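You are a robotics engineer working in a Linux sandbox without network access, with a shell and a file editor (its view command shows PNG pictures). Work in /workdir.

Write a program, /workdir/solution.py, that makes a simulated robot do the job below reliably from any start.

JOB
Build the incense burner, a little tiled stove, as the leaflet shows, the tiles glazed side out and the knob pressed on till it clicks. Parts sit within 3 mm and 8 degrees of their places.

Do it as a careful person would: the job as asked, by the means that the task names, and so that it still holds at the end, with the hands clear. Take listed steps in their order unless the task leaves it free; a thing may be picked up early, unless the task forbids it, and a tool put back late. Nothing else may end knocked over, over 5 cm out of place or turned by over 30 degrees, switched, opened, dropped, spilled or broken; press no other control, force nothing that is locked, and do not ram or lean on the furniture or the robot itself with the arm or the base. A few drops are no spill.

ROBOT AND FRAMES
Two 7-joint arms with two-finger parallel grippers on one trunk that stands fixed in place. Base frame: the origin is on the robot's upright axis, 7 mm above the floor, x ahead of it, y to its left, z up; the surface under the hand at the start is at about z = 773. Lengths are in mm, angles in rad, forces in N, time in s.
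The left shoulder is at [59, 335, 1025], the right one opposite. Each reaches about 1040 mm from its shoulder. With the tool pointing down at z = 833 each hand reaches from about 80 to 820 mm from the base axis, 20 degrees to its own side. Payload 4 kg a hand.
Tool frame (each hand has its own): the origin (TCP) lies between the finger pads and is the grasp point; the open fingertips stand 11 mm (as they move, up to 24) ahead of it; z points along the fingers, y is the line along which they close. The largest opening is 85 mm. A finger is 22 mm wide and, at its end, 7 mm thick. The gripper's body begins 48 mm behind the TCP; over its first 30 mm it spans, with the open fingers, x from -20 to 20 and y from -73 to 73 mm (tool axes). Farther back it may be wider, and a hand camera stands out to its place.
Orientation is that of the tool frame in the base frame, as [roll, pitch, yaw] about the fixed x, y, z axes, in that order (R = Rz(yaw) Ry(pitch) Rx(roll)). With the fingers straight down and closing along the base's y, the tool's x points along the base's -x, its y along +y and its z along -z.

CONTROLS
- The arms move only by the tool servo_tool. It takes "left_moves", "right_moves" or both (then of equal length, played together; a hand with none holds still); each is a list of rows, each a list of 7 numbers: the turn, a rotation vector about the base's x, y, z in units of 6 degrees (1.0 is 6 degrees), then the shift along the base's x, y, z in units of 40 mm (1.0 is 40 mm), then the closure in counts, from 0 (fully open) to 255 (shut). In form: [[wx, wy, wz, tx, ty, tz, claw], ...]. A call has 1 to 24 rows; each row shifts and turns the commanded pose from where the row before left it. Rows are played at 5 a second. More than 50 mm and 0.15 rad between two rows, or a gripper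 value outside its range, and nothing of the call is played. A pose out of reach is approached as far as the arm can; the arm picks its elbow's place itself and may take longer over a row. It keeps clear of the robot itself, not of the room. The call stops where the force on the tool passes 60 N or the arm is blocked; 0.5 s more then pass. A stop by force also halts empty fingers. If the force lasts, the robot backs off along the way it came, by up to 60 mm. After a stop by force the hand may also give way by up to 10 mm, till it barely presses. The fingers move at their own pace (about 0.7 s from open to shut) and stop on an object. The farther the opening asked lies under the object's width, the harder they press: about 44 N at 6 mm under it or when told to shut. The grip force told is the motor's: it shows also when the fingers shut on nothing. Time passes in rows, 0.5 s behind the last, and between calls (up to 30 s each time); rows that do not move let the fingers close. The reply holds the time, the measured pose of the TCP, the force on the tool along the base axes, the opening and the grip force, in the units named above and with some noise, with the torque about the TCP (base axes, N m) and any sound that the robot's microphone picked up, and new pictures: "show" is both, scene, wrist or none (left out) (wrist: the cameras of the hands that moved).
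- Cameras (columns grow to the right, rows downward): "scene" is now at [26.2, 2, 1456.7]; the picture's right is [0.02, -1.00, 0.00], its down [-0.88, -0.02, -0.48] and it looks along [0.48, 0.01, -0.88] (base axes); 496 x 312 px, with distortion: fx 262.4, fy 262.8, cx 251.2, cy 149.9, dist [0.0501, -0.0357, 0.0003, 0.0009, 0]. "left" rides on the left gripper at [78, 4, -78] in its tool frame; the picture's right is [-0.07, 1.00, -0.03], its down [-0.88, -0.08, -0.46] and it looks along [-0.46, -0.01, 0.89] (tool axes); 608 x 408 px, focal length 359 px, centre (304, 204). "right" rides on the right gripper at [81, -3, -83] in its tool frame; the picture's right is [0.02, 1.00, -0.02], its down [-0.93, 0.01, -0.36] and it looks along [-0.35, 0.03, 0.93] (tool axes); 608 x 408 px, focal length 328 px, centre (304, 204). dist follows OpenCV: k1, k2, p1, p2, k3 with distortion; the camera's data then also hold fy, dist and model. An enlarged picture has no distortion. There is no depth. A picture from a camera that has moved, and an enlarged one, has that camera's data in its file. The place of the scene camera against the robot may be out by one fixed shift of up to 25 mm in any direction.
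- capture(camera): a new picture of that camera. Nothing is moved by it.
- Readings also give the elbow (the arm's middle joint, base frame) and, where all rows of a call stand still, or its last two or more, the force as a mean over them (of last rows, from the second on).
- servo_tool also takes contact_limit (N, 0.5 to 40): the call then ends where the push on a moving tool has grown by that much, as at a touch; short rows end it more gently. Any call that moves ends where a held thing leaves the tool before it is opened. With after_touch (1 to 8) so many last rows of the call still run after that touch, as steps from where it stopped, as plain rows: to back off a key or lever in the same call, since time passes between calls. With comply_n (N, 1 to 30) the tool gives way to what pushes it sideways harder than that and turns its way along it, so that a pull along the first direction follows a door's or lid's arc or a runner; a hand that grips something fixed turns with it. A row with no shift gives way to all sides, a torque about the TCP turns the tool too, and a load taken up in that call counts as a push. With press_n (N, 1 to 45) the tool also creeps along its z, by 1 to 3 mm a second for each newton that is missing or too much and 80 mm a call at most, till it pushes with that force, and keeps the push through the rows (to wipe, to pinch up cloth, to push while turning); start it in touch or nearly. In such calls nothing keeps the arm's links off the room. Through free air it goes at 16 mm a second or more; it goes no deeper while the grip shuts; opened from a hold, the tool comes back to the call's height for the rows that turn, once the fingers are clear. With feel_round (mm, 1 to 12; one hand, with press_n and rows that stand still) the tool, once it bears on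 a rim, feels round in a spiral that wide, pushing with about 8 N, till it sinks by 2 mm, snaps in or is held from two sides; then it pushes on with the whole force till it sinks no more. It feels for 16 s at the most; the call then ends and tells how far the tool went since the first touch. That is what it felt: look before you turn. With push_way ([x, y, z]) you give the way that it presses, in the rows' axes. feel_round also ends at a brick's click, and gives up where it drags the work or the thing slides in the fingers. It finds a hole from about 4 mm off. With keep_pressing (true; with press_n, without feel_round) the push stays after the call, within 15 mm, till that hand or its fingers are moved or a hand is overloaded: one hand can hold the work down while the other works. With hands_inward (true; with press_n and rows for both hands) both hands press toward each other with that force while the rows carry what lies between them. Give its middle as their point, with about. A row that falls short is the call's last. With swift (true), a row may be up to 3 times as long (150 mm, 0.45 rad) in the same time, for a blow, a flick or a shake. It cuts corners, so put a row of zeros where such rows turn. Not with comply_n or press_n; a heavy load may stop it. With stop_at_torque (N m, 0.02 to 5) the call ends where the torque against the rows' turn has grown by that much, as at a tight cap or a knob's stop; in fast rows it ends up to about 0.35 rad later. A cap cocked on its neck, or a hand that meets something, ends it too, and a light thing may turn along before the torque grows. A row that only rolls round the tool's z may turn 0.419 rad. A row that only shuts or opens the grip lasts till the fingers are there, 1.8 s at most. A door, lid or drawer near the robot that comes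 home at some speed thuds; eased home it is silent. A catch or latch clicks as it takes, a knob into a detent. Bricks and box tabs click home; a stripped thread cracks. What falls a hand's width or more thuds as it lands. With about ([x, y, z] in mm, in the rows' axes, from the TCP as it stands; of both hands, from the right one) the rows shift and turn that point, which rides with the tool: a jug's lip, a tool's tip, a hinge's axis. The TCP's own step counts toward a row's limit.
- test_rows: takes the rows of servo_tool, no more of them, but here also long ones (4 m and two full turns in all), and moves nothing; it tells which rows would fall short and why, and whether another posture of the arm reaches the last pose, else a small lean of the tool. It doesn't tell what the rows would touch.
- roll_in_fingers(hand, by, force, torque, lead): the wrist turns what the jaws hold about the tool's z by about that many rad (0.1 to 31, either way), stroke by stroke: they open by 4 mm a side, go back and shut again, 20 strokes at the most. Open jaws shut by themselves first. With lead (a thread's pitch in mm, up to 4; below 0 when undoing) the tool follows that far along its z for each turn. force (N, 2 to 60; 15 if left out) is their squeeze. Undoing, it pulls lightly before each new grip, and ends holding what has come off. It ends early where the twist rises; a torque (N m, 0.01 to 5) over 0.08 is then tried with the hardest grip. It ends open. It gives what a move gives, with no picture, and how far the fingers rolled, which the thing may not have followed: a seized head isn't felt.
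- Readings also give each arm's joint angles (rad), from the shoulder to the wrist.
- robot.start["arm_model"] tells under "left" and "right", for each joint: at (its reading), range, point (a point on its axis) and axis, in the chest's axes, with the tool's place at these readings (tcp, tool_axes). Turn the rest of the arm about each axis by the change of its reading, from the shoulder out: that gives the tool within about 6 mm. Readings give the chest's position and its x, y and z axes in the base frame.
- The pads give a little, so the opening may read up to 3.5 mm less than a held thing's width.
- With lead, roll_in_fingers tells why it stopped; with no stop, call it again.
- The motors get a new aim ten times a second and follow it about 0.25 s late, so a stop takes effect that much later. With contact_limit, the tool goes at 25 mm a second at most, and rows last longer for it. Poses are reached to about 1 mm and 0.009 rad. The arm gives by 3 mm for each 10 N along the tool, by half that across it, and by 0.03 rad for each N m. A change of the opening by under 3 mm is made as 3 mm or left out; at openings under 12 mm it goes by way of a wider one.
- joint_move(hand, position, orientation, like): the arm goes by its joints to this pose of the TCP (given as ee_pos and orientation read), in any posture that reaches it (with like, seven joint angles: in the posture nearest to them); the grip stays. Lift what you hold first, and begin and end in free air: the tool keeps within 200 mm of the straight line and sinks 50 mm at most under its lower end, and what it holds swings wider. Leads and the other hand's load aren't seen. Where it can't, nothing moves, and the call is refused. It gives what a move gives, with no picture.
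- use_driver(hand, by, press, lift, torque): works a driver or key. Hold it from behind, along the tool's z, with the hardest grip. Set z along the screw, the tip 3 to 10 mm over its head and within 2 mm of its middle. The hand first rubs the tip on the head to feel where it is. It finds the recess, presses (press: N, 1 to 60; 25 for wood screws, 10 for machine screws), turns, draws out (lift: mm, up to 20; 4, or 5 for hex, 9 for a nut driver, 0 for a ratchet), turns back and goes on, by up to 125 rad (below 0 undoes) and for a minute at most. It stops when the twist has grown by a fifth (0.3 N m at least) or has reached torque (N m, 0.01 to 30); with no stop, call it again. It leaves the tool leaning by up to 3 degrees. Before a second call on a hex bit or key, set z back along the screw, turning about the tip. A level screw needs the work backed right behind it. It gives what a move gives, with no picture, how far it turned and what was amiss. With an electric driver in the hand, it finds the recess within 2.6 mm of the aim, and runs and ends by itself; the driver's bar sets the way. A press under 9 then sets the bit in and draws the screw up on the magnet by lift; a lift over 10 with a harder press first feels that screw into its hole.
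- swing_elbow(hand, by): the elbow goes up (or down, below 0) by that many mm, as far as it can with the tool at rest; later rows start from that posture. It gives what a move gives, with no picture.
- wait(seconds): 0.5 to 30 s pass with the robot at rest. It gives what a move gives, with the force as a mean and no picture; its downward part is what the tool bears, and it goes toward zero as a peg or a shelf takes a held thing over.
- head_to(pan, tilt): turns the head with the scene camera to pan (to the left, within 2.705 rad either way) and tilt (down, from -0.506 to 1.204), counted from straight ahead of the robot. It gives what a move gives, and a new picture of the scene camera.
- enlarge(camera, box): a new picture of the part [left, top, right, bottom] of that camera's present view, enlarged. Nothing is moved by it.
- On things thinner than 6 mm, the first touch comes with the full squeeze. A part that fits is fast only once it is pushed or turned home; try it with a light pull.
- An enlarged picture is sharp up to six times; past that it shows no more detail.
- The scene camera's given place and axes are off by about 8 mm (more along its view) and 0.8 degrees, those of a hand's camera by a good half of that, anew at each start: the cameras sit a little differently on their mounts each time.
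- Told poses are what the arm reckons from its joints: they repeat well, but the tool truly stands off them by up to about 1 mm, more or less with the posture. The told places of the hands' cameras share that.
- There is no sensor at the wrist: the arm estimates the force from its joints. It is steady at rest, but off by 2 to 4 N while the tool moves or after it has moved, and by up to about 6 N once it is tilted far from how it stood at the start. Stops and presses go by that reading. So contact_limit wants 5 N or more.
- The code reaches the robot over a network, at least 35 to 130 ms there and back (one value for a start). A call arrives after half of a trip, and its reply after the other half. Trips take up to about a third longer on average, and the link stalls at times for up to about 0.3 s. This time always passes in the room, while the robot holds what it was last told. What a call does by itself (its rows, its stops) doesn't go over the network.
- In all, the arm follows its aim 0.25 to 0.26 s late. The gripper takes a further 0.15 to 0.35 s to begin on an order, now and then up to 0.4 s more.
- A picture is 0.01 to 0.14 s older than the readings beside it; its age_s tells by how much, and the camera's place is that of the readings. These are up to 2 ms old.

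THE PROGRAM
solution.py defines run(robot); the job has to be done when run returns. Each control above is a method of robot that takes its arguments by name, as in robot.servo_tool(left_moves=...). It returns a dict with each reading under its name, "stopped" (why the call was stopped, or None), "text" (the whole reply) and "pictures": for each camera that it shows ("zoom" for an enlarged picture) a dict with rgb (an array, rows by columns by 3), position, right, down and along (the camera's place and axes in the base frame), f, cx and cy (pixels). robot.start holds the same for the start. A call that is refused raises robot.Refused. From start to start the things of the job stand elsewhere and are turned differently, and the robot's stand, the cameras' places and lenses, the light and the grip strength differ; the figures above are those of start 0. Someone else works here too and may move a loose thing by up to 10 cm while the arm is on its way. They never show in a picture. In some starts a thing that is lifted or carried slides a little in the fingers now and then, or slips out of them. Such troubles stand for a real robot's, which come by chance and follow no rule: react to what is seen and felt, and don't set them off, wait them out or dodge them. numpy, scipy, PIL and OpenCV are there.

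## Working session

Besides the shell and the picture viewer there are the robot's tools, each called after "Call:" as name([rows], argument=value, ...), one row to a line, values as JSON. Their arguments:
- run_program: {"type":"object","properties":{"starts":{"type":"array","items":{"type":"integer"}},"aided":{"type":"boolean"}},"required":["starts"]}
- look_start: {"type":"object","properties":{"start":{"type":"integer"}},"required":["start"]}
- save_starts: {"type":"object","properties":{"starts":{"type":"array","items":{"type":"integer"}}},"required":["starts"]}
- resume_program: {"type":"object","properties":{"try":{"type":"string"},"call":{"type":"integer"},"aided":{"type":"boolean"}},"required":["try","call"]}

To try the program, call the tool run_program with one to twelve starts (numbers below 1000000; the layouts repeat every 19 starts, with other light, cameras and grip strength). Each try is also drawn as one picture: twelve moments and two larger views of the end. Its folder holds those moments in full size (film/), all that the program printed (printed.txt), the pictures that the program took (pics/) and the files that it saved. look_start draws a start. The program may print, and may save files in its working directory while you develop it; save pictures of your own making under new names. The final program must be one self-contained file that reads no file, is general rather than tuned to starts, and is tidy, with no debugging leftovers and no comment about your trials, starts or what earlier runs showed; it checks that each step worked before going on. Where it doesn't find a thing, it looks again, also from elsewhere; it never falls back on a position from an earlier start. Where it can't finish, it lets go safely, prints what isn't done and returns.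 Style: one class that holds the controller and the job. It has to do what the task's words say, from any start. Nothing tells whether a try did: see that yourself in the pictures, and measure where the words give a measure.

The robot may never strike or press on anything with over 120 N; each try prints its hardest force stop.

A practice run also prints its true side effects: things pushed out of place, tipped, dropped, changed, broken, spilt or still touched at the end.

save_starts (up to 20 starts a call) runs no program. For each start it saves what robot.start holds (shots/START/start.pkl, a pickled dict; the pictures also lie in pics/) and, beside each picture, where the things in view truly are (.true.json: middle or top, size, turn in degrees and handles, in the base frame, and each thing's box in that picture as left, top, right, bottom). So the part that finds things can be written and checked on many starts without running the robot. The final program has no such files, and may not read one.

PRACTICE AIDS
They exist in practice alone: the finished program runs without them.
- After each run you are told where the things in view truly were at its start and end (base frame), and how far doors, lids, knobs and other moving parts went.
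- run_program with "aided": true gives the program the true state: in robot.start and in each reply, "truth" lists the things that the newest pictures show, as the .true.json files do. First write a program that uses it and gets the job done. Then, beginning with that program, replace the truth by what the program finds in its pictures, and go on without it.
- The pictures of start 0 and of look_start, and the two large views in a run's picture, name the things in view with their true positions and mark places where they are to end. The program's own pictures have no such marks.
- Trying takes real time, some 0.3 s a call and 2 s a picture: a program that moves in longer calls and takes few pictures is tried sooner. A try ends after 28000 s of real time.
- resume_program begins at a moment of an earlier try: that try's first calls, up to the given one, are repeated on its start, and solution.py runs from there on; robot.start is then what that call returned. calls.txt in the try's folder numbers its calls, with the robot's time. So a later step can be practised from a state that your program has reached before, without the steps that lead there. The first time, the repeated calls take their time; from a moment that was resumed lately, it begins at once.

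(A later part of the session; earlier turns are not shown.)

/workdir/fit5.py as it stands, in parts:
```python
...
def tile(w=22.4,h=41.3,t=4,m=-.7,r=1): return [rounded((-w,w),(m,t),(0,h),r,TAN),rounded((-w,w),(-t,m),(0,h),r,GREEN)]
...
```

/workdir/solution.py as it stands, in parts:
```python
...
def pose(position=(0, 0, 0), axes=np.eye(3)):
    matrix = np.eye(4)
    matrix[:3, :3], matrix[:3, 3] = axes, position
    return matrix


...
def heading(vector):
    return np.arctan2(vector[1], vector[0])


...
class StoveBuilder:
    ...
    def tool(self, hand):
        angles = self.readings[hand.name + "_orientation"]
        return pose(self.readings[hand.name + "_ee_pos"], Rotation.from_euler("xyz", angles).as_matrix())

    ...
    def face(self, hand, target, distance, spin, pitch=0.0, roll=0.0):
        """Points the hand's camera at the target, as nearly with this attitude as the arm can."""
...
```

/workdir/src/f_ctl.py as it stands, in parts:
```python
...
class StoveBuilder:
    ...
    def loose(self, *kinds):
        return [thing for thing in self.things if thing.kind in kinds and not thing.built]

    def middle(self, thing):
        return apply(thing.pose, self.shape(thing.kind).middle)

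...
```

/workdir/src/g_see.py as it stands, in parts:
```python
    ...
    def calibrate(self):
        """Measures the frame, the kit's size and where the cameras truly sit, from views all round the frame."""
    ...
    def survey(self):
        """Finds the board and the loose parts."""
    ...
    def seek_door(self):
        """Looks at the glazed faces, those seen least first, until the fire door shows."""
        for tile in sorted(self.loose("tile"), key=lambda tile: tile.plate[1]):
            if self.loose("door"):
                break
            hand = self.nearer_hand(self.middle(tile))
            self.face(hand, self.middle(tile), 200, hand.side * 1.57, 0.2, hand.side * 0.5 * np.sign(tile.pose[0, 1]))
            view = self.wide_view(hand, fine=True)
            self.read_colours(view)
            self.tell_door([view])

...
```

View /workdir/tmp/a.png

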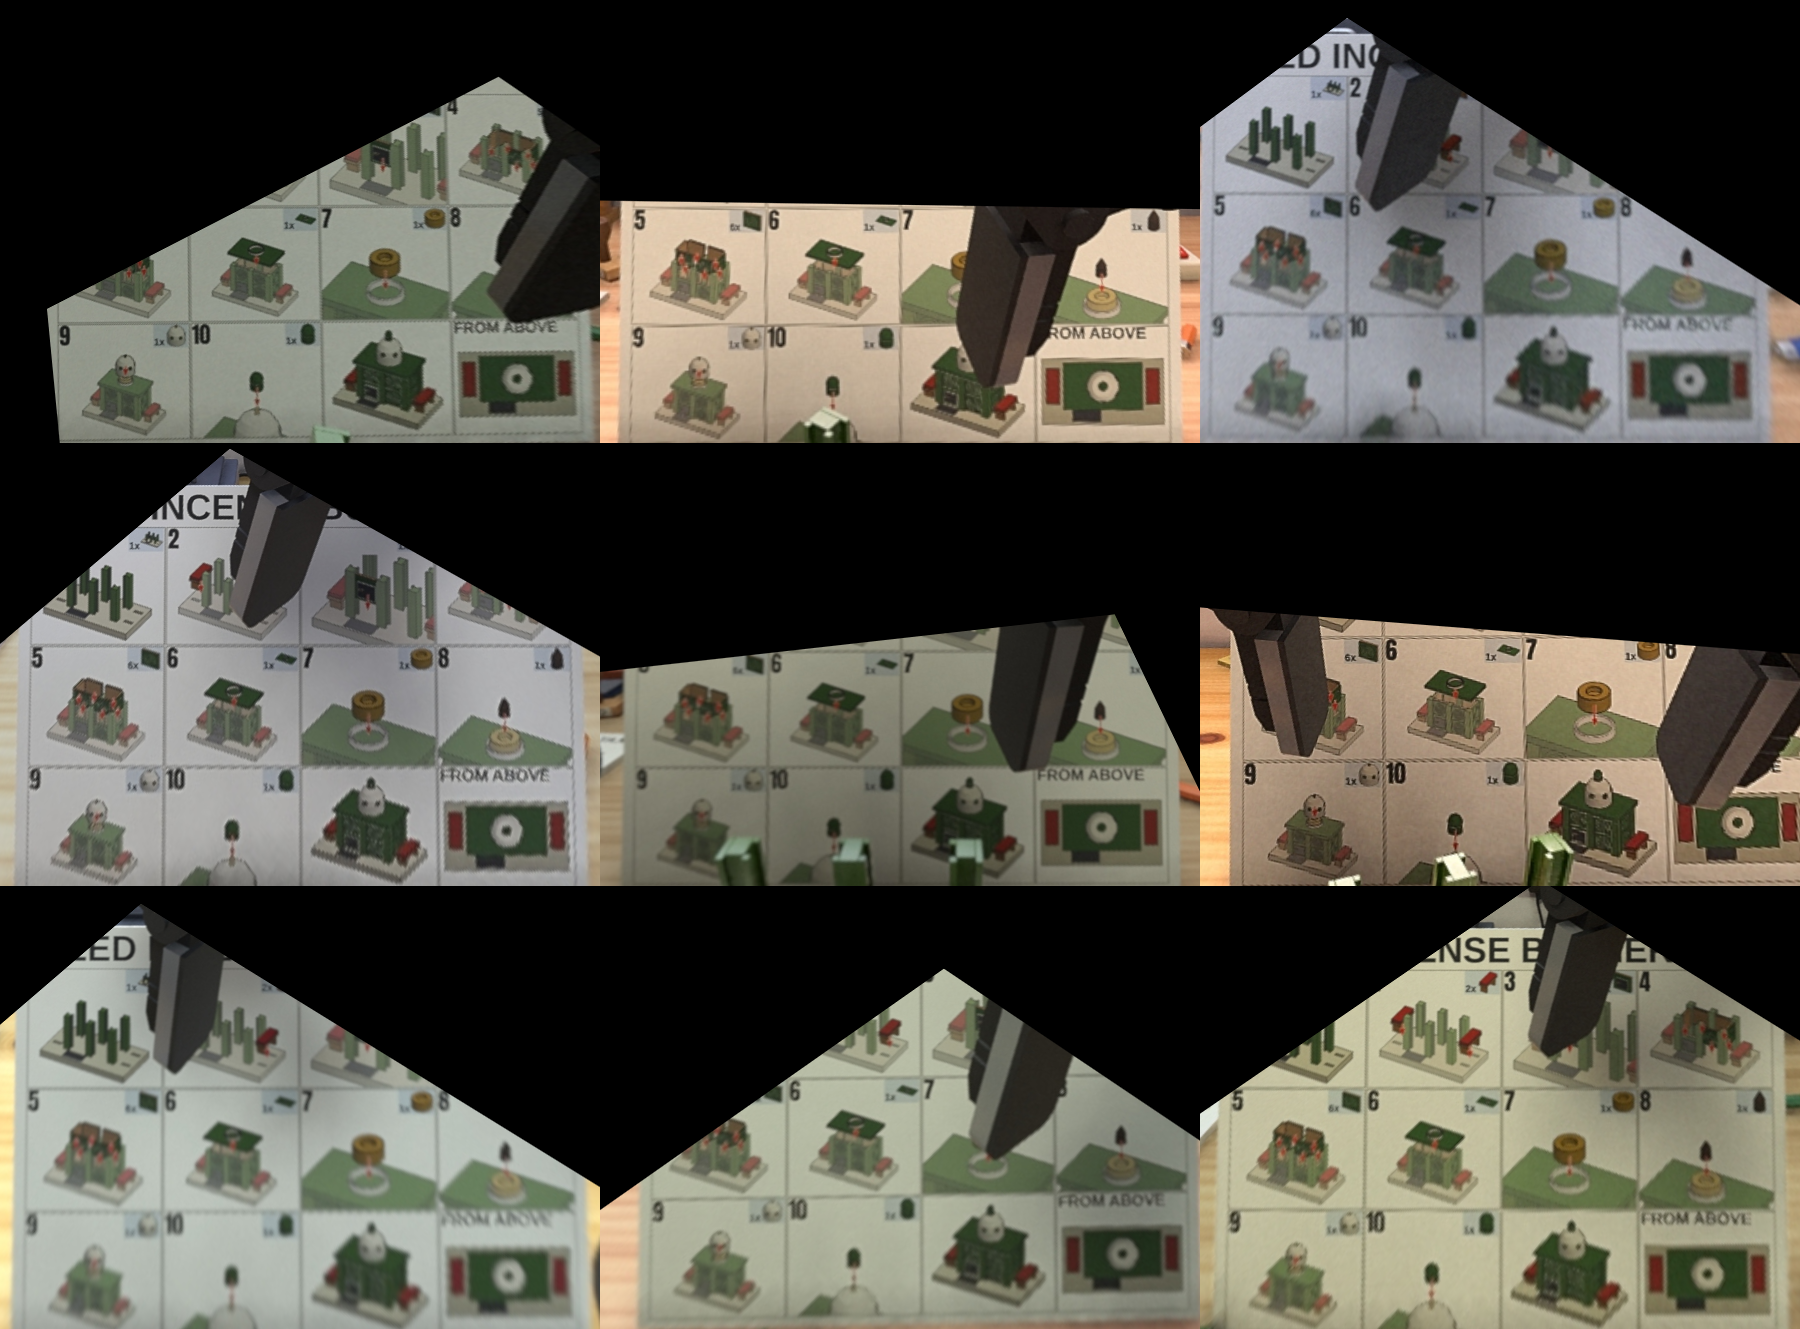

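```bash
cd /workdir && cat > dev_tail.py <<'E'

import pickle,time,traceback,copy
LOG=open('log.txt','w')
def say(*a): print(*a,file=LOG,flush=True)
np.set_printoptions(precision=2,suppress=True,linewidth=220)
class Counting:
    def __init__(s,r): s.r=r; s.n=0; s.start=r.start; s.Refused=r.Refused
    def __getattr__(s,k):
        f=getattr(s.r,k)
        def g(**a):
            s.n+=1
            return f(**a)
        return g
def brief(a):
    if isinstance(a,np.ndarray) and a.shape==(4,4): return f'{a[:3,3]} z{a[:3,2]} y{np.degrees(heading(a[:3,0])):.1f}'
    if isinstance(a,Record):
        d=vars(a)
        if 'quality' in d: return f"<fit {a.kind} q{a.quality:.2f} s{a.share:.2f} c{a.colour:.2f} n{a.count:.0f} v{a.values} {brief(a.pose)}>"
        return '<'+' '.join(str(d[k]) for k in ('name','kind') if k in d)+(' '+brief(d['pose']) if 'pose' in d else '')+'>'
    if isinstance(a,(list,tuple)): return '['+', '.join(brief(x) for x in a[:14])+']'
    if isinstance(a,float): return f'{a:.2f}'
    return str(a)[:200]
class Dev(StoveBuilder):
    tag=''; nv=0; depth=0
    def as_view(self,hand,picture,rgb):
        v=super().as_view(hand,picture,rgb)
        d={k:x for k,x in vars(v).items() if k not in('tone','hand','rgb')}
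        d.update(jpg=cv2.imencode('.jpg',rgb[:,:,::-1],[cv2.IMWRITE_JPEG_QUALITY,97,cv2.IMWRITE_JPEG_SAMPLING_FACTOR,cv2.IMWRITE_JPEG_SAMPLING_FACTOR_444])[1],hand=hand.name,tag=self.tag,mount=hand.mount,state=self.state(),n=self.nv)
        with open('views.pkl','ab') as f: pickle.dump(d,f)
        say(' '*self.depth,'view',self.nv,self.tag); self.nv+=1
        return v
    def state(self):
        return pickle.dumps({k:({a:b for a,b in v.items() if a not in('pictures','truth')} if k=='readings' else v) for k,v in vars(self).items() if k not in('robot','shapes','depth','tag','nv')})
    def play(self,hand,path,gap=None,**o):
        try: r=super().play(hand,path,gap,**o)
        finally:
            T=self.tool(hand); s=self.readings; h=hand.name
            extra={k:v for k,v in s.items() if not k.startswith(('left_','right_','chest','head')) and k not in('text','pictures','time_s','truth') and v is not None}
            say(' '*self.depth,'.',h[0],f'#{self.robot.n}',len(path),path[-1][:3,3],'err',(T-path[-1])[:3,3],'F',s[h+'_contact_force'],'gap',s[h+'_finger_gap'],s[h+'_grip_force'],'q',np.array(s[h+'_joint angles']).round(1),'t',s['time_s'],o or '',extra or '')
            if 'press_n' in o: say(s['text'])
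        return r
def traced(name,quiet=False):
    f=getattr(StoveBuilder,name)
    def g(self,*a,**k):
        old=self.tag
        if name=='measure' and old in('search','improve'): return f(self,*a,**k)
        if name in SAVE:
            with open('states.pkl','ab') as o: pickle.dump((self.robot.n,self.state()),o)
        if not quiet: say(' '*self.depth+name,f'#{self.robot.n}',*[brief(x) for x in a])
        self.depth+=1; self.tag=name; t=time.process_time()
        try: r=f(self,*a,**k)
        except Setback as e:
            say(' '*self.depth+'!!',name,e); raise
        finally: self.depth-=1; self.tag=old
        if r is not None: say(' '*self.depth+'=',name,brief(r),'%.1fs'%(time.process_time()-t))
        return r
    setattr(Dev,name,g)
SAVE=['fill']
for n in 'spot_frame calibrate survey seek_door find_again find_stove lose fill pick insert set_down check let_go'.split():
    if hasattr(StoveBuilder,n): traced(n)
for n in 'search improve measure plan'.split():
    if hasattr(StoveBuilder,n): traced(n,True)
E
cat > exp.py <<'E'
def run(robot):
    b=Dev(Counting(robot))
    pickle.dump({k:v for k,v in robot.start.items()},open('start.pkl','wb'))
    try:
        b.calibrate(); say('scale',b.scale); b.survey(); b.seek_door()
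        say([(t.kind,t.plate) for t in b.loose('tile','door')]); print(len(b.things),len(b.loose('door')),b.missing)
    except Exception: say(traceback.format_exc()); print('failed')
    with open('states.pkl','ab') as o: pickle.dump((b.robot.n,b.state()),o)
E
cat src/*.py dev_tail.py exp.py > solution.py; python -c "
import py_compile; py_compile.compile('solution.py')"
```

```text
(no output)
```

Call:
run_program(starts=[3])

```text
start 3: the program ran to its end; ended at 190 s after 174 calls; force stops 0; side effects: none; picture: runs/010_start3/film.png
truly, at the start (base frame, mm): model stove frame middle [400.0, 83.0, 839.0], turned 175.0 degrees; model bench middle [251.0, 436.0, 807.0], turned -144.0 degrees; model bench middle [310.0, -301.0, 807.0], turned -85.0 degrees; fire door tile middle [302.0, -149.0, 811.0], turned -86.0 degrees; stove tile middle [269.0, 295.0, 811.0], turned 94.0 degrees; stove tile middle [264.0, 361.0, 811.0], turned 94.0 degrees; stove tile middle [297.0, -82.0, 811.0], turned 94.0 degrees; stove tile middle [274.0, 229.0, 811.0], turned -86.0 degrees; stove tile middle [307.0, -215.0, 811.0], turned 94.0 degrees; stove tile middle [342.0, 234.0, 811.0], turned 94.0 degrees; stove tile middle [337.0, 300.0, 811.0], turned 94.0 degrees; stove tile middle [333.0, 366.0, 811.0], turned 94.0 degrees; stove tile middle [365.0, -77.0, 811.0], turned 94.0 degrees; stove tile middle [370.0, -144.0, 811.0], turned 94.0 degrees; stove tile middle [397.0, -199.0, 811.0], turned 89.0 degrees; stove cornice middle [438.0, 427.0, 802.0], turned -76.0 degrees
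truly, at the end (base frame, mm): model stove frame middle [400.0, 83.0, 839.0], turned 175.0 degrees; model bench middle [251.0, 436.0, 807.0], turned -144.0 degrees; model bench middle [310.0, -301.0, 807.0], turned -85.0 degrees; fire door tile middle [302.0, -149.0, 811.0], turned -86.0 degrees; stove tile middle [269.0, 295.0, 811.0], turned 94.0 degrees; stove tile middle [264.0, 361.0, 811.0], turned 94.0 degrees; stove tile middle [297.0, -82.0, 811.0], turned 94.0 degrees; stove tile middle [274.0, 229.0, 811.0], turned -86.0 degrees; stove tile middle [307.0, -215.0, 811.0], turned 94.0 degrees; stove tile middle [342.0, 234.0, 811.0], turned 94.0 degrees; stove tile middle [337.0, 300.0, 811.0], turned 94.0 degrees; stove tile middle [333.0, 366.0, 811.0], turned 94.0 degrees; stove tile middle [365.0, -77.0, 811.0], turned 94.0 degrees; stove tile middle [370.0, -144.0, 811.0], turned 94.0 degrees; stove tile middle [397.0, -199.0, 811.0], turned 89.0 degrees; stove cornice middle [438.0, 427.0, 802.0], turned -76.0 degrees
22 0 []
```

```bash
cd /workdir && grep -v '^ *\. ' runs/010_start3/log.txt | cut -c1-700 | grep -v view; cat runs/010_start3/calls.txt | tail -5; tail -3 runs/010_start3/log.txt | cut -c1-300
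```

```text
calibrate #0
 spot_frame #0 <right> [460.  60. 785.]
 = spot_frame [[395.  85. 785.] z[0. 0. 1.] y175.0, <>] 2.1s
scale 0.9993598737139763
survey #35
 = measure <fit board q0.57 s0.63 c0.80 n3286 v[ 0.28 -0.96 -0.01  0.    0.   -0.  ] [378.18  75.62 789.46] z[ 0. -0.  1.] y4.3> 0.1s
 = measure <fit board q0.63 s0.68 c0.82 n3286 v[ 0.14  0.86 -0.01  0.    0.   -0.  ] [377.8   80.42 789.45] z[ 0. -0.  1.] y4.3> 0.1s
 = measure <fit board q0.63 s0.68 c0.82 n3287 v[ 0.37 -2.11 -0.01  0.    0.   -0.  ] [377.8   80.45 789.45] z[ 0. -0.  1.] y4.3> 0.1s
  = improve <fit cornice q0.71 s0.73 c0.97 n1398 v[-0.    0.13 -0.21  0.    0.01  0.  ] [436.9 427.6 789.2] z[ 0.01 -0.    1.  ] y104.7> 0.0s
 = search [<fit cornice q0.71 s0.73 c0.97 n1398 v[-0.    0.13 -0.21  0.    0.01  0.  ] [436.9 427.6 789.2] z[ 0.01 -0.    1.  ] y104.7>] 4.6s
  = improve <fit dome q0.72 s0.86 c0.69 n621 v[-0.14 -0.03  0.89 -0.    0.   -0.03] [ 524.22 -277.69  790.03] z[0. 0. 1.] y-3.9> 0.0s
 = search [<fit dome q0.72 s0.86 c0.69 n621 v[-0.14 -0.03  0.89 -0.    0.   -0.03] [ 524.22 -277.69  790.03] z[0. 0. 1.] y-3.9>] 12.4s
  = improve <fit bench q0.75 s0.78 c0.93 n955 v[ 0.04  0.02  0.38 -0.02 -0.   -0.  ] [ 310.58 -300.96  789.88] z[-0.    0.02  1.  ] y94.9> 0.0s
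  = improve <fit bench q0.64 s0.68 c0.92 n833 v[-0.02 -0.06 -0.42  0.02  0.   -0.  ] [249.59 436.08 789.34] z[ 0.   -0.02  1.  ] y36.8> 0.0s
 = search [<fit bench q0.75 s0.78 c0.93 n955 v[ 0.04  0.02  0.38 -0.02 -0.   -0.  ] [ 310.58 -300.96  789.88] z[-0.    0.02  1.  ] y94.9>, <fit bench q0.64 s0.68 c0.92 n833 v[-0.02 -0.06 -0.42  0.02  0.   -0.  ] [249.59 436.08 789.34] z[ 0.   -0.02  1.  ] y36.8>] 3.5s
  = improve <fit dish q0.72 s0.76 c0.92 n670 v[ 0.02 -0.04  0.33 -0.01  0.    0.01] [ 444.58 -184.2   789.63] z[0.   0.01 1.  ] y1.4> 0.0s
  = improve <fit dish q0.28 s0.33 c0.76 n286 v[-0.01 -0.04  0.08 -0.   -0.    0.  ] [ 647.98 -393.49  784.28] z[-0.43 -0.02  0.9 ] y6.7> 0.3s
 = search [<fit dish q0.72 s0.76 c0.92 n670 v[ 0.02 -0.04  0.33 -0.01  0.    0.01] [ 444.58 -184.2   789.63] z[0.   0.01 1.  ] y1.4>] 2.7s
  = improve <fit tile q0.79 s0.84 c0.92 n684 v[ 0.06  0.04  0.69 -0.    0.    0.  ] [ 396.85 -199.09  790.07] z[0. 0. 1.] y89.3> 0.0s
  = improve <fit tile q0.79 s0.85 c0.86 n638 v[ 0.19 -0.03  0.49 -0.   -0.   -0.01] [ 307.16 -215.04  790.04] z[-0.  0.  1.] y94.1> 0.0s
  = improve <fit tile q0.73 s0.83 c0.78 n489 v[ 0.23  0.02  0.75  0.   -0.   -0.  ] [365.32 -77.18 790.21] z[-0.01 -0.    1.  ] y94.3> 0.0s
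  = improve <fit tile q0.72 s0.81 c0.80 n625 v[ 0.08 -0.01  0.96  0.    0.    0.  ] [263.43 361.58 790.71] z[ 0. -0.  1.] y94.7> 0.0s
  = improve <fit tile q0.72 s0.81 c0.80 n567 v[ 0.22 -0.22  0.89 -0.    0.01 -0.  ] [268.19 295.37 790.62] z[0.01 0.   1.  ] y94.7> 0.0s
  = improve <fit tile q0.68 s0.79 c0.73 n572 v[ 0.2  -0.01  0.89 -0.   -0.    0.  ] [ 370.43 -143.42  790.34] z[-0.01  0.    1.  ] y94.1> 0.0s
  = improve <fit tile q0.67 s0.70 c0.94 n593 v[ 0.09 -0.01  0.75  0.   -0.   -0.  ] [ 302.71 -148.51  790.32] z[-0. -0.  1.] y-85.5> 0.0s
  = improve <fit tile q0.66 s0.70 c0.91 n501 v[ 0.15 -0.37  0.43 -0.03  0.01  0.01] [296.31 -83.51 790.  ] z[0.01 0.03 1.  ] y95.8> 0.0s
  = improve <fit tile q0.65 s0.74 c0.79 n458 v[-0.08  0.04  0.41 -0.    0.01 -0.  ] [272.93 229.62 790.1 ] z[0.01 0.   1.  ] y-85.5> 0.0s
  = improve <fit tile q0.64 s0.75 c0.70 n598 v[ 0.11  0.06  0.14  0.01 -0.01 -0.  ] [331.57 366.44 789.74] z[-0.01 -0.01  1.  ] y93.7> 0.0s
  = improve <fit tile q0.63 s0.78 c0.64 n419 v[ 0.01  0.02  0.28 -0.    0.    0.  ] [341.23 234.44 789.83] z[0.   0.01 1.  ] y94.6> 0.0s
  = improve <fit tile q0.55 s0.67 c0.65 n524 v[ 0.01  0.04 -0.04 -0.   -0.    0.  ] [336.04 300.23 789.13] z[-0.    0.01  1.  ] y94.7> 0.3s
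 = search [<fit tile q0.79 s0.84 c0.92 n684 v[ 0.06  0.04  0.69 -0.    0.    0.  ] [ 396.85 -199.09  790.07] z[0. 0. 1.] y89.3>, <fit tile q0.79 s0.85 c0.86 n638 v[ 0.19 -0.03  0.49 -0.   -0.   -0.01] [ 307.16 -215.04  790.04] z[-0.  0.  1.] y94.1>, <fit tile q0.73 s0.83 c0.78 n489 v[ 0.23  0.02  0.75  0.   -0.   -0.  ] [365.32 -77.18 790.21] z[-0.01 -0.    1.  ] y94.3>, <fit tile q0.72 s0.81 c0.80 n625 v[ 0.08 -0.01  0.96  0.    0.    0.  ] [263.43 361.58 790.71] z[ 0. -0.  1.] y94.7>, <fit tile q0.72 s0.81 c0.80 n567 v[ 0.22 -0.22  0.89 -0.    0.01 -0.  ] [268.19 295.37 790.62] z[0.01 0.   1.  ] y94.7>, <fit tile q0.68 s0.79 c0.73 n572 v[ 0.2  -0.01  0.89 -0.   -0.    0.  ] [ 370.43 -143.4
  = improve <fit cone q0.88 s0.95 c0.90 n444 v[ 0.07  0.08  1.02 -0.    0.   -0.02] [ 343.71 -192.06  790.51] z[0. 0. 1.] y-2.0> 0.0s
  = improve <fit cone q0.43 s0.64 c0.52 n114 v[ 0.02 -0.04  0.07  0.    0.    0.  ] [270.96 272.62 796.76] z[ 0.04 -1.   -0.01] y1.5> 0.2s
  = improve <fit cone q0.46 s0.69 c0.46 n150 v[ 0.06  0.03  0.2  -0.   -0.    0.01] [336.66 344.09 793.21] z[ 0.08 -1.   -0.  ] y-102.4> 0.5s
 = search [<fit cone q0.88 s0.95 c0.90 n444 v[ 0.07  0.08  1.02 -0.    0.   -0.02] [ 343.71 -192.06  790.51] z[0. 0. 1.] y-2.0>] 7.5s
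  = improve <fit knob q0.73 s0.76 c0.97 n352 v[ 0.04  0.15  0.44 -0.   -0.    0.03] [ 491.47 -342.12  797.58] z[-0.75  0.66 -0.  ] y155.6> 0.0s
  = improve <fit knob q0.32 s0.45 c0.46 n266 v[-0.02  0.01  0.04  0.    0.    0.  ] [ 476.9  -467.57  797.17] z[ 0.31 -0.95 -0.  ] y17.8> 0.1s
  = improve <fit knob q0.31 s0.33 c0.94 n338 v[-0.03 -3.19  0.3  -0.    0.   -0.  ] [ 402.39 -418.08  785.09] z[-0.  0.  1.] y-0.1> 0.2s
 = search [<fit knob q0.73 s0.76 c0.97 n352 v[ 0.04  0.15  0.44 -0.   -0.    0.03] [ 491.47 -342.12  797.58] z[-0.75  0.66 -0.  ] y155.6>] 1.8s
seek_door #96
[('tile', array([  0., 325.])), ('tile', array([  0., 516.])), ('tile', array([  0., 325.])), ('tile', array([  0., 491.])), ('tile', array([  0., 455.])), ('tile', array([  0., 390.])), ('tile', array([0., 0.])), ('tile', array([  0., 325.])), ('tile', array([0., 0.])), ('tile', array([  0., 325.])), ('tile', array([  0., 248.])), ('tile', array([  0., 325.]))]
170 189.8 s wait
171 189.8 s enlarge
172 189.9 s enlarge
173 190.1 s enlarge
174 190.2 s enlarge
  . r #169 10 [ 370.48 -237.06  899.27] err [ 0.82  1.76 -0.67] F [0.7, 0.2, 0.8] gap 85.2 0.1 q [ 0.2  0.6  0.2  1.7 -0.3  1.4  1.8] t 188.7  {"right joints allow a turn about the tool's z of": [5.585, -2.793]}
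  view 32 seek_door
[('tile', array([  0., 325.])), ('tile', array([  0., 516.])), ('tile', array([  0., 325.])), ('tile', array([  0., 491.])), ('tile', array([  0., 455.])), ('tile', array([  0., 390.])), ('tile', array([0., 0.])), ('tile', array([  0., 325.])), ('tile', array([0., 0.])), ('tile', array([  0., 325.])
```

View /workdir/runs/010_start3/film.png

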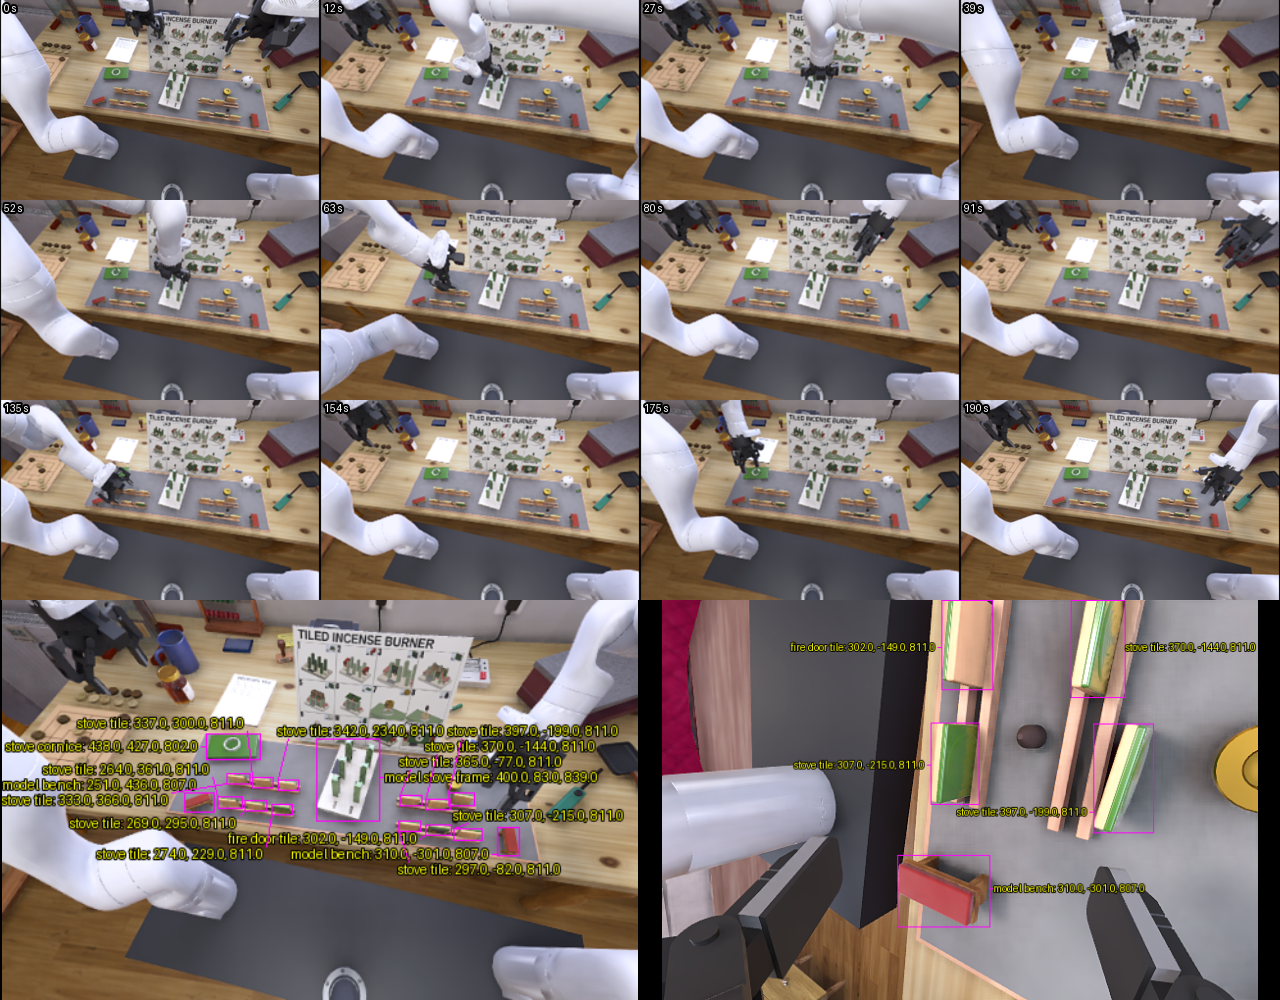

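```bash
cd /workdir && python - <<'E'
import re
p='src/g_see.py'; s=open(p).read()
s=s.replace("self.face(hand, self.middle(tile), 200, hand.side * 1.57, 0.2, hand.side * 0.5 * np.sign(tile.pose[0, 1]))","self.face(hand, self.middle(tile), 200, heading(tile.pose[:3, 1]), -0.15)")
open(p,'w').write(s)
p='dev_tail.py'; s=open(p).read()
s=s.replace("('left_','right_','chest','head')","('left','right','chest','head')").replace("for n in 'search improve measure plan'.split():","for n in 'search measure plan'.split():")
open(p,'w').write(s)
E
cat src/*.py dev_tail.py exp.py > solution.py; grep -n '^ *\. ' runs/010_start3/log.txt | cut -c1-200 | head -50
```

```text
3:   . l #1 11 [ 387.8  535.  1054.8] err [-0.3  0.5 -0.3] F [0.6, -0.9, -1.2] gap 85.2 0.1 q [-1.2  0.3 -0.8  1.6  0.2  1.4  2.2] t 2.8  {"left joints allow a turn about the tool's z of": [1.745, -5.
4:   . r #2 8 [ 450.49   44.08 1120.99] err [-0.49 -0.38 -0.29] F [0.7, 0.3, -0.2] gap 85.2 0.1 q [ 0.5  0.5 -0.2  1.  -0.1  1.5  1.7] t 5.0  {"right joints allow a turn about the tool's z of": [5.061
7:  . r #5 8 [354.48 116.41 997.29] err [ 0.42 -0.31  0.71] F [-0.3, 1.4, 1.7] gap 85.2 0.2 q [ 1.   0.6 -0.2  1.3  0.4  1.3  1.5] t 10.4  {"right joints allow a turn about the tool's z of": [5.236, -
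9:  . r #8 10 [451.56  49.31 960.2 ] err [-0.16 -0.31  0.5 ] F [-0.4, 2.0, 1.2] gap 85.2 0.0 q [ 0.4  0.7 -0.3  1.2 -0.2  1.3  1.8] t 14.2  {"right joints allow a turn about the tool's z of": [5.411, 
11:  . r #11 13 [ 324.98  159.15 1049.86] err [-0.38  0.15  1.04] F [-0.1, -0.4, -0.8] gap 85.2 0.0 q [1.4 0.6 0.1 1.  0.4 1.5 0.3] t 18.7  {"right joints allow a turn about the tool's z of": [3.316, 
13:  . r #14 8 [ 463.     26.64 1076.28] err [0.4  0.26 0.72] F [1.1, 0.5, 0.3] gap 85.2 0.0 q [ 0.5  0.5 -0.   1.2 -0.4  1.4  1. ] t 22.1  {"right joints allow a turn about the tool's z of": [4.363, 
15:  . r #17 14 [370.34  64.34 954.24] err [0.56 0.16 0.26] F [0.7, -0.5, 0.4] gap 85.2 0.1 q [ 1.2  0.5  0.3  1.6 -0.1  1.  -0.6] t 26.7  {"right joints allow a turn about the tool's z of": [2.967, -
17:  . r #20 16 [ 391.9 -534.9 1054.8] err [-0.3  0.3  0.6] F [0.1, 1.0, 1.5] gap 85.2 0.1 q [-0.8  0.2 -0.3  1.6  0.1  1.3  2.3] t 32.0  {"right joints allow a turn about the tool's z of": [5.585, -1
18:  . l #21 13 [348.29  72.74 994.57] err [-0.09 -0.24 -0.67] F [-0.8, 0.2, 0.0] gap 85.2 0.1 q [ 0.1  0.4 -1.1  1.8  0.6  1.2  1.4] t 35.4  {"left joints allow a turn about the tool's z of": [2.269,
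20:  . l #24 10 [437.04 131.61 958.23] err [ 0.56 -0.21  0.37] F [-1.4, 0.0, -1.0] gap 85.2 0.1 q [-0.4  0.8 -1.1  1.5  0.3  1.3  1.7] t 39.2  {"left joints allow a turn about the tool's z of": [2.094
22:  . l #27 13 [ 302.74   12.94 1038.35] err [ 0.26 -0.54  1.15] F [-1.1, 2.6, -0.7] gap 85.2 0.1 q [ 0.7  0.3 -0.8  1.7  0.7  1.4 -0. ] t 43.6  {"left joints allow a turn about the tool's z of": [3.
24:  . l #30 8 [ 436.77  141.03 1079.41] err [-0.17 -0.53  1.59] F [-0.7, -0.2, -0.3] gap 85.2 0.0 q [-0.4  0.4 -0.8  1.5 -0.1  1.4  1.1] t 47.2  {"left joints allow a turn about the tool's z of": [2.
26:  . l #33 14 [368.12  89.09 951.59] err [-0.12 -0.69  0.91] F [-1.9, 0.4, -1.1] gap 85.2 0.0 q [ 0.3  0.2 -0.5  1.9  0.3  0.9 -0.7] t 51.8  {"left joints allow a turn about the tool's z of": [4.712
30:  . l #36 15 [ 446.75  248.   1036.15] err [-0.45  1.    0.75] F [-2.1, -2.0, -0.5] gap 85.2 0.0 q [-0.5  0.5 -0.8  1.4  0.   1.6  1.4] t 57.6  {"left joints allow a turn about the tool's z of": [2
32:  . l #42 7 [ 293.59  209.13 1039.39] err [-0.29  0.37  0.61] F [-1.8, 1.5, 1.9] gap 85.2 0.1 q [-0.7 -0.5 -0.5  2.2 -0.6  1.2  2. ] t 61.2  {"left joints allow a turn about the tool's z of": [3.66
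34:  . l #48 6 [ 293.59  409.13 1039.39] err [-0.39  0.97  0.91] F [-1.1, -0.4, 0.0] gap 85.2 0.1 q [-0.8 -0.2  0.1  2.1 -0.4  1.2  2.5] t 64.7  {"left joints allow a turn about the tool's z of": [0.5
36:  . l #54 7 [ 446.75  408.   1036.15] err [-0.05  0.5   1.25] F [-0.6, 0.6, -1.3] gap 85.2 0.1 q [-0.5  0.5 -0.2  1.3 -0.1  1.7  1.9] t 68.5  {"left joints allow a turn about the tool's z of": [2.0
38:  . l #60 5 [ 370.43  551.98 1048.83] err [0.17 0.22 1.07] F [-0.9, 1.7, 0.4] gap 85.2 0.1 q [-0.9  0.3 -0.1  1.5 -0.2  1.5  2.4] t 72.5  {"left joints allow a turn about the tool's z of": [1.92, -
40:  . l #66 6 [ 387.8  535.  1054.8] err [-0.6  0.   0.4] F [-0.7, 0.9, -0.4] gap 85.2 0.2 q [-0.7  0.2 -0.2  1.6  0.   1.3  2.4] t 76.7  {"left joints allow a turn about the tool's z of": [0.698, -5
41:  . r #67 13 [ 462.14  -70.49 1025.54] err [0.36 1.39 1.16] F [0.3, -0.5, 0.8] gap 85.2 0.2 q [ 0.1  0.6 -0.5  1.2 -0.1  1.5  1.1] t 79.9  {"right joints allow a turn about the tool's z of": [4.712
43:  . r #73 7 [ 313.75  -34.87 1039.29] err [0.45 0.77 0.91] F [0.9, 1.0, -0.6] gap 85.2 0.1 q [ 0.2 -0.1 -0.6  2.   0.   0.8  0.6] t 83.6  {"right joints allow a turn about the tool's z of": [4.712,
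45:  . r #79 6 [ 313.75 -234.87 1039.29] err [0.05 1.17 1.01] F [-0.4, 0.3, -1.3] gap 85.2 0.0 q [ 0.2 -0.3  0.1  2.2 -0.3  0.9  1.6] t 87.2  {"right joints allow a turn about the tool's z of": [5.934
47:  . r #85 7 [ 462.14 -230.49 1025.54] err [0.96 0.69 0.76] F [1.3, 1.7, -0.8] gap 85.2 0.1 q [ 0.1  0.5  0.2  1.4 -0.4  1.6  1.7] t 90.9  {"right joints allow a turn about the tool's z of": [5.236,
49:  . r #91 5 [ 389.04 -375.99 1043.13] err [0.36 0.39 0.67] F [-0.4, 1.5, 0.1] gap 85.2 0.0 q [-0.1  0.1  0.3  1.8 -0.3  1.4  2.1] t 94.1  {"right joints allow a turn about the tool's z of": [5.236,
86:  . r #97 8 [ 292.4  -174.53  918.53] err [0.2  1.63 1.17] F [0.9, -1.1, 0.4] gap 85.2 0.0 q [ 0.3 -0.  -0.2  2.4 -0.2  0.5  1.2] t 127.8  {"right joints allow a turn about the tool's z of": [4.363
88:  . r #103 11 [ 391.9 -534.9 1054.8] err [0.8 0.7 1. ] F [0.1, 0.4, -0.5] gap 85.2 0.0 q [-0.2  0.2  0.4  1.6 -0.1  1.3  2.5] t 132.5  {"right joints allow a turn about the tool's z of": [6.283, -0
89:  . l #104 9 [274.51 281.76 916.43] err [-1.61 -0.36  0.77] F [-0.9, 2.1, -0.4] gap 85.2 0.0 q [-0.7  0.  -0.3  2.4 -0.5  0.8  2.6] t 135.1  {"left joints allow a turn about the tool's z of": [0.34
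91:  . l #110 8 [401.45 263.71 907.54] err [-0.95  0.59  0.36] F [-1.1, -1.5, 0.0] gap 85.2 0.0 q [-0.1  0.6 -0.2  1.6 -0.1  1.4  1.6] t 138.9  {"left joints allow a turn about the tool's z of": [2.61
93:  . l #116 9 [ 387.8  535.  1054.8] err [-1.4 -0.1  1.4] F [-1.0, 0.5, 0.2] gap 85.2 0.1 q [-0.6  0.2 -0.1  1.6  0.   1.3  2.4] t 143.2  {"left joints allow a turn about the tool's z of": [0.698, -
94:  . r #117 10 [ 460.33 -221.09  899.3 ] err [0.87 1.99 0.4 ] F [1.6, 0.4, 1.1] gap 85.2 0.1 q [ 0.2  0.7  0.2  1.4 -0.3  1.5  1.7] t 146.0  {"right joints allow a turn about the tool's z of": [5.23
96:  . r #123 4 [428.59 -99.3  899.44] err [1.31 1.5  0.46] F [1.3, -0.2, 0.7] gap 85.2 0.1 q [ 0.4  0.7  0.1  1.4 -0.4  1.5  1.5] t 149.1  {"right joints allow a turn about the tool's z of": [5.061, 
98:  . r #129 13 [ 391.9 -534.9 1054.8] err [-0.1  0.8  0.5] F [0.9, 0.6, -0.5] gap 85.2 0.1 q [-0.3  0.2  0.3  1.6 -0.1  1.3  2.5] t 154.1  {"right joints allow a turn about the tool's z of": [6.283,
99:  . l #130 8 [328.49 324.54 908.33] err [-0.29  0.86  1.77] F [-0.2, -1.2, -0.7] gap 85.2 0.0 q [-0.3  0.5 -0.2  1.9 -0.1  1.3  1.7] t 157.1  {"left joints allow a turn about the tool's z of": [2.7
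101:  . l #136 8 [ 387.8  535.  1054.8] err [-1.2 -1.   0.6] F [0.3, -0.2, 0.0] gap 85.2 0.1 q [-0.7  0.2 -0.1  1.6  0.   1.3  2.4] t 161.7  {"left joints allow a turn about the tool's z of": [0.698, 
102:  . r #137 11 [ 433.72 -165.45  899.57] err [ 0.48  1.75 -0.17] F [1.7, 1.1, 1.1] gap 85.2 0.2 q [ 0.3  0.7  0.2  1.5 -0.4  1.5  1.6] t 164.7  {"right joints allow a turn about the tool's z of": [
104:  . r #143 4 [ 359.96 -104.91  899.22] err [0.54 1.61 0.28] F [0.5, 0.1, 0.6] gap 85.2 0.1 q [ 0.4  0.6  0.1  1.7 -0.4  1.3  1.5] t 167.8  {"right joints allow a turn about the tool's z of": [5.23
106:  . r #149 12 [ 391.9 -534.9 1054.8] err [ 0.4  0.3 -0.6] F [2.1, 0.7, -0.4] gap 85.2 0.1 q [-0.2  0.2  0.4  1.6 -0.1  1.3  2.5] t 172.7  {"right joints allow a turn about the tool's z of": [6.283
107:  . l #150 7 [391.57 395.48 907.46] err [-0.97  0.22  1.24] F [-0.9, -0.8, -2.5] gap 85.2 0.0 q [-0.3  0.6 -0.1  1.6 -0.   1.4  1.8] t 175.4  {"left joints allow a turn about the tool's z of": [2.
109:  . l #156 3 [396.19 329.66 906.84] err [-1.39 -0.26  0.56] F [0.0, -2.2, -1.7] gap 85.2 0.0 q [-0.2  0.6 -0.1  1.6 -0.1  1.4  1.7] t 178.5  {"left joints allow a turn about the tool's z of": [2.6
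111:  . l #162 4 [323.62 390.73 908.42] err [-1.42 -0.23  0.58] F [-1.2, 0.2, -1.1] gap 85.2 0.1 q [-0.4  0.5 -0.1  1.8  0.   1.3  1.9] t 182.3  {"left joints allow a turn about the tool's z of": [2.6
113:  . l #168 7 [ 387.8  535.  1054.8] err [-0.8 -0.1  0.6] F [-0.8, -2.9, -2.1] gap 85.2 0.1 q [-0.6  0.2 -0.1  1.6  0.   1.3  2.4] t 186.0  {"left joints allow a turn about the tool's z of": [0.698
114:  . r #169 10 [ 370.48 -237.06  899.27] err [ 0.82  1.76 -0.67] F [0.7, 0.2, 0.8] gap 85.2 0.1 q [ 0.2  0.6  0.2  1.7 -0.3  1.4  1.8] t 188.7  {"right joints allow a turn about the tool's z of": [
```

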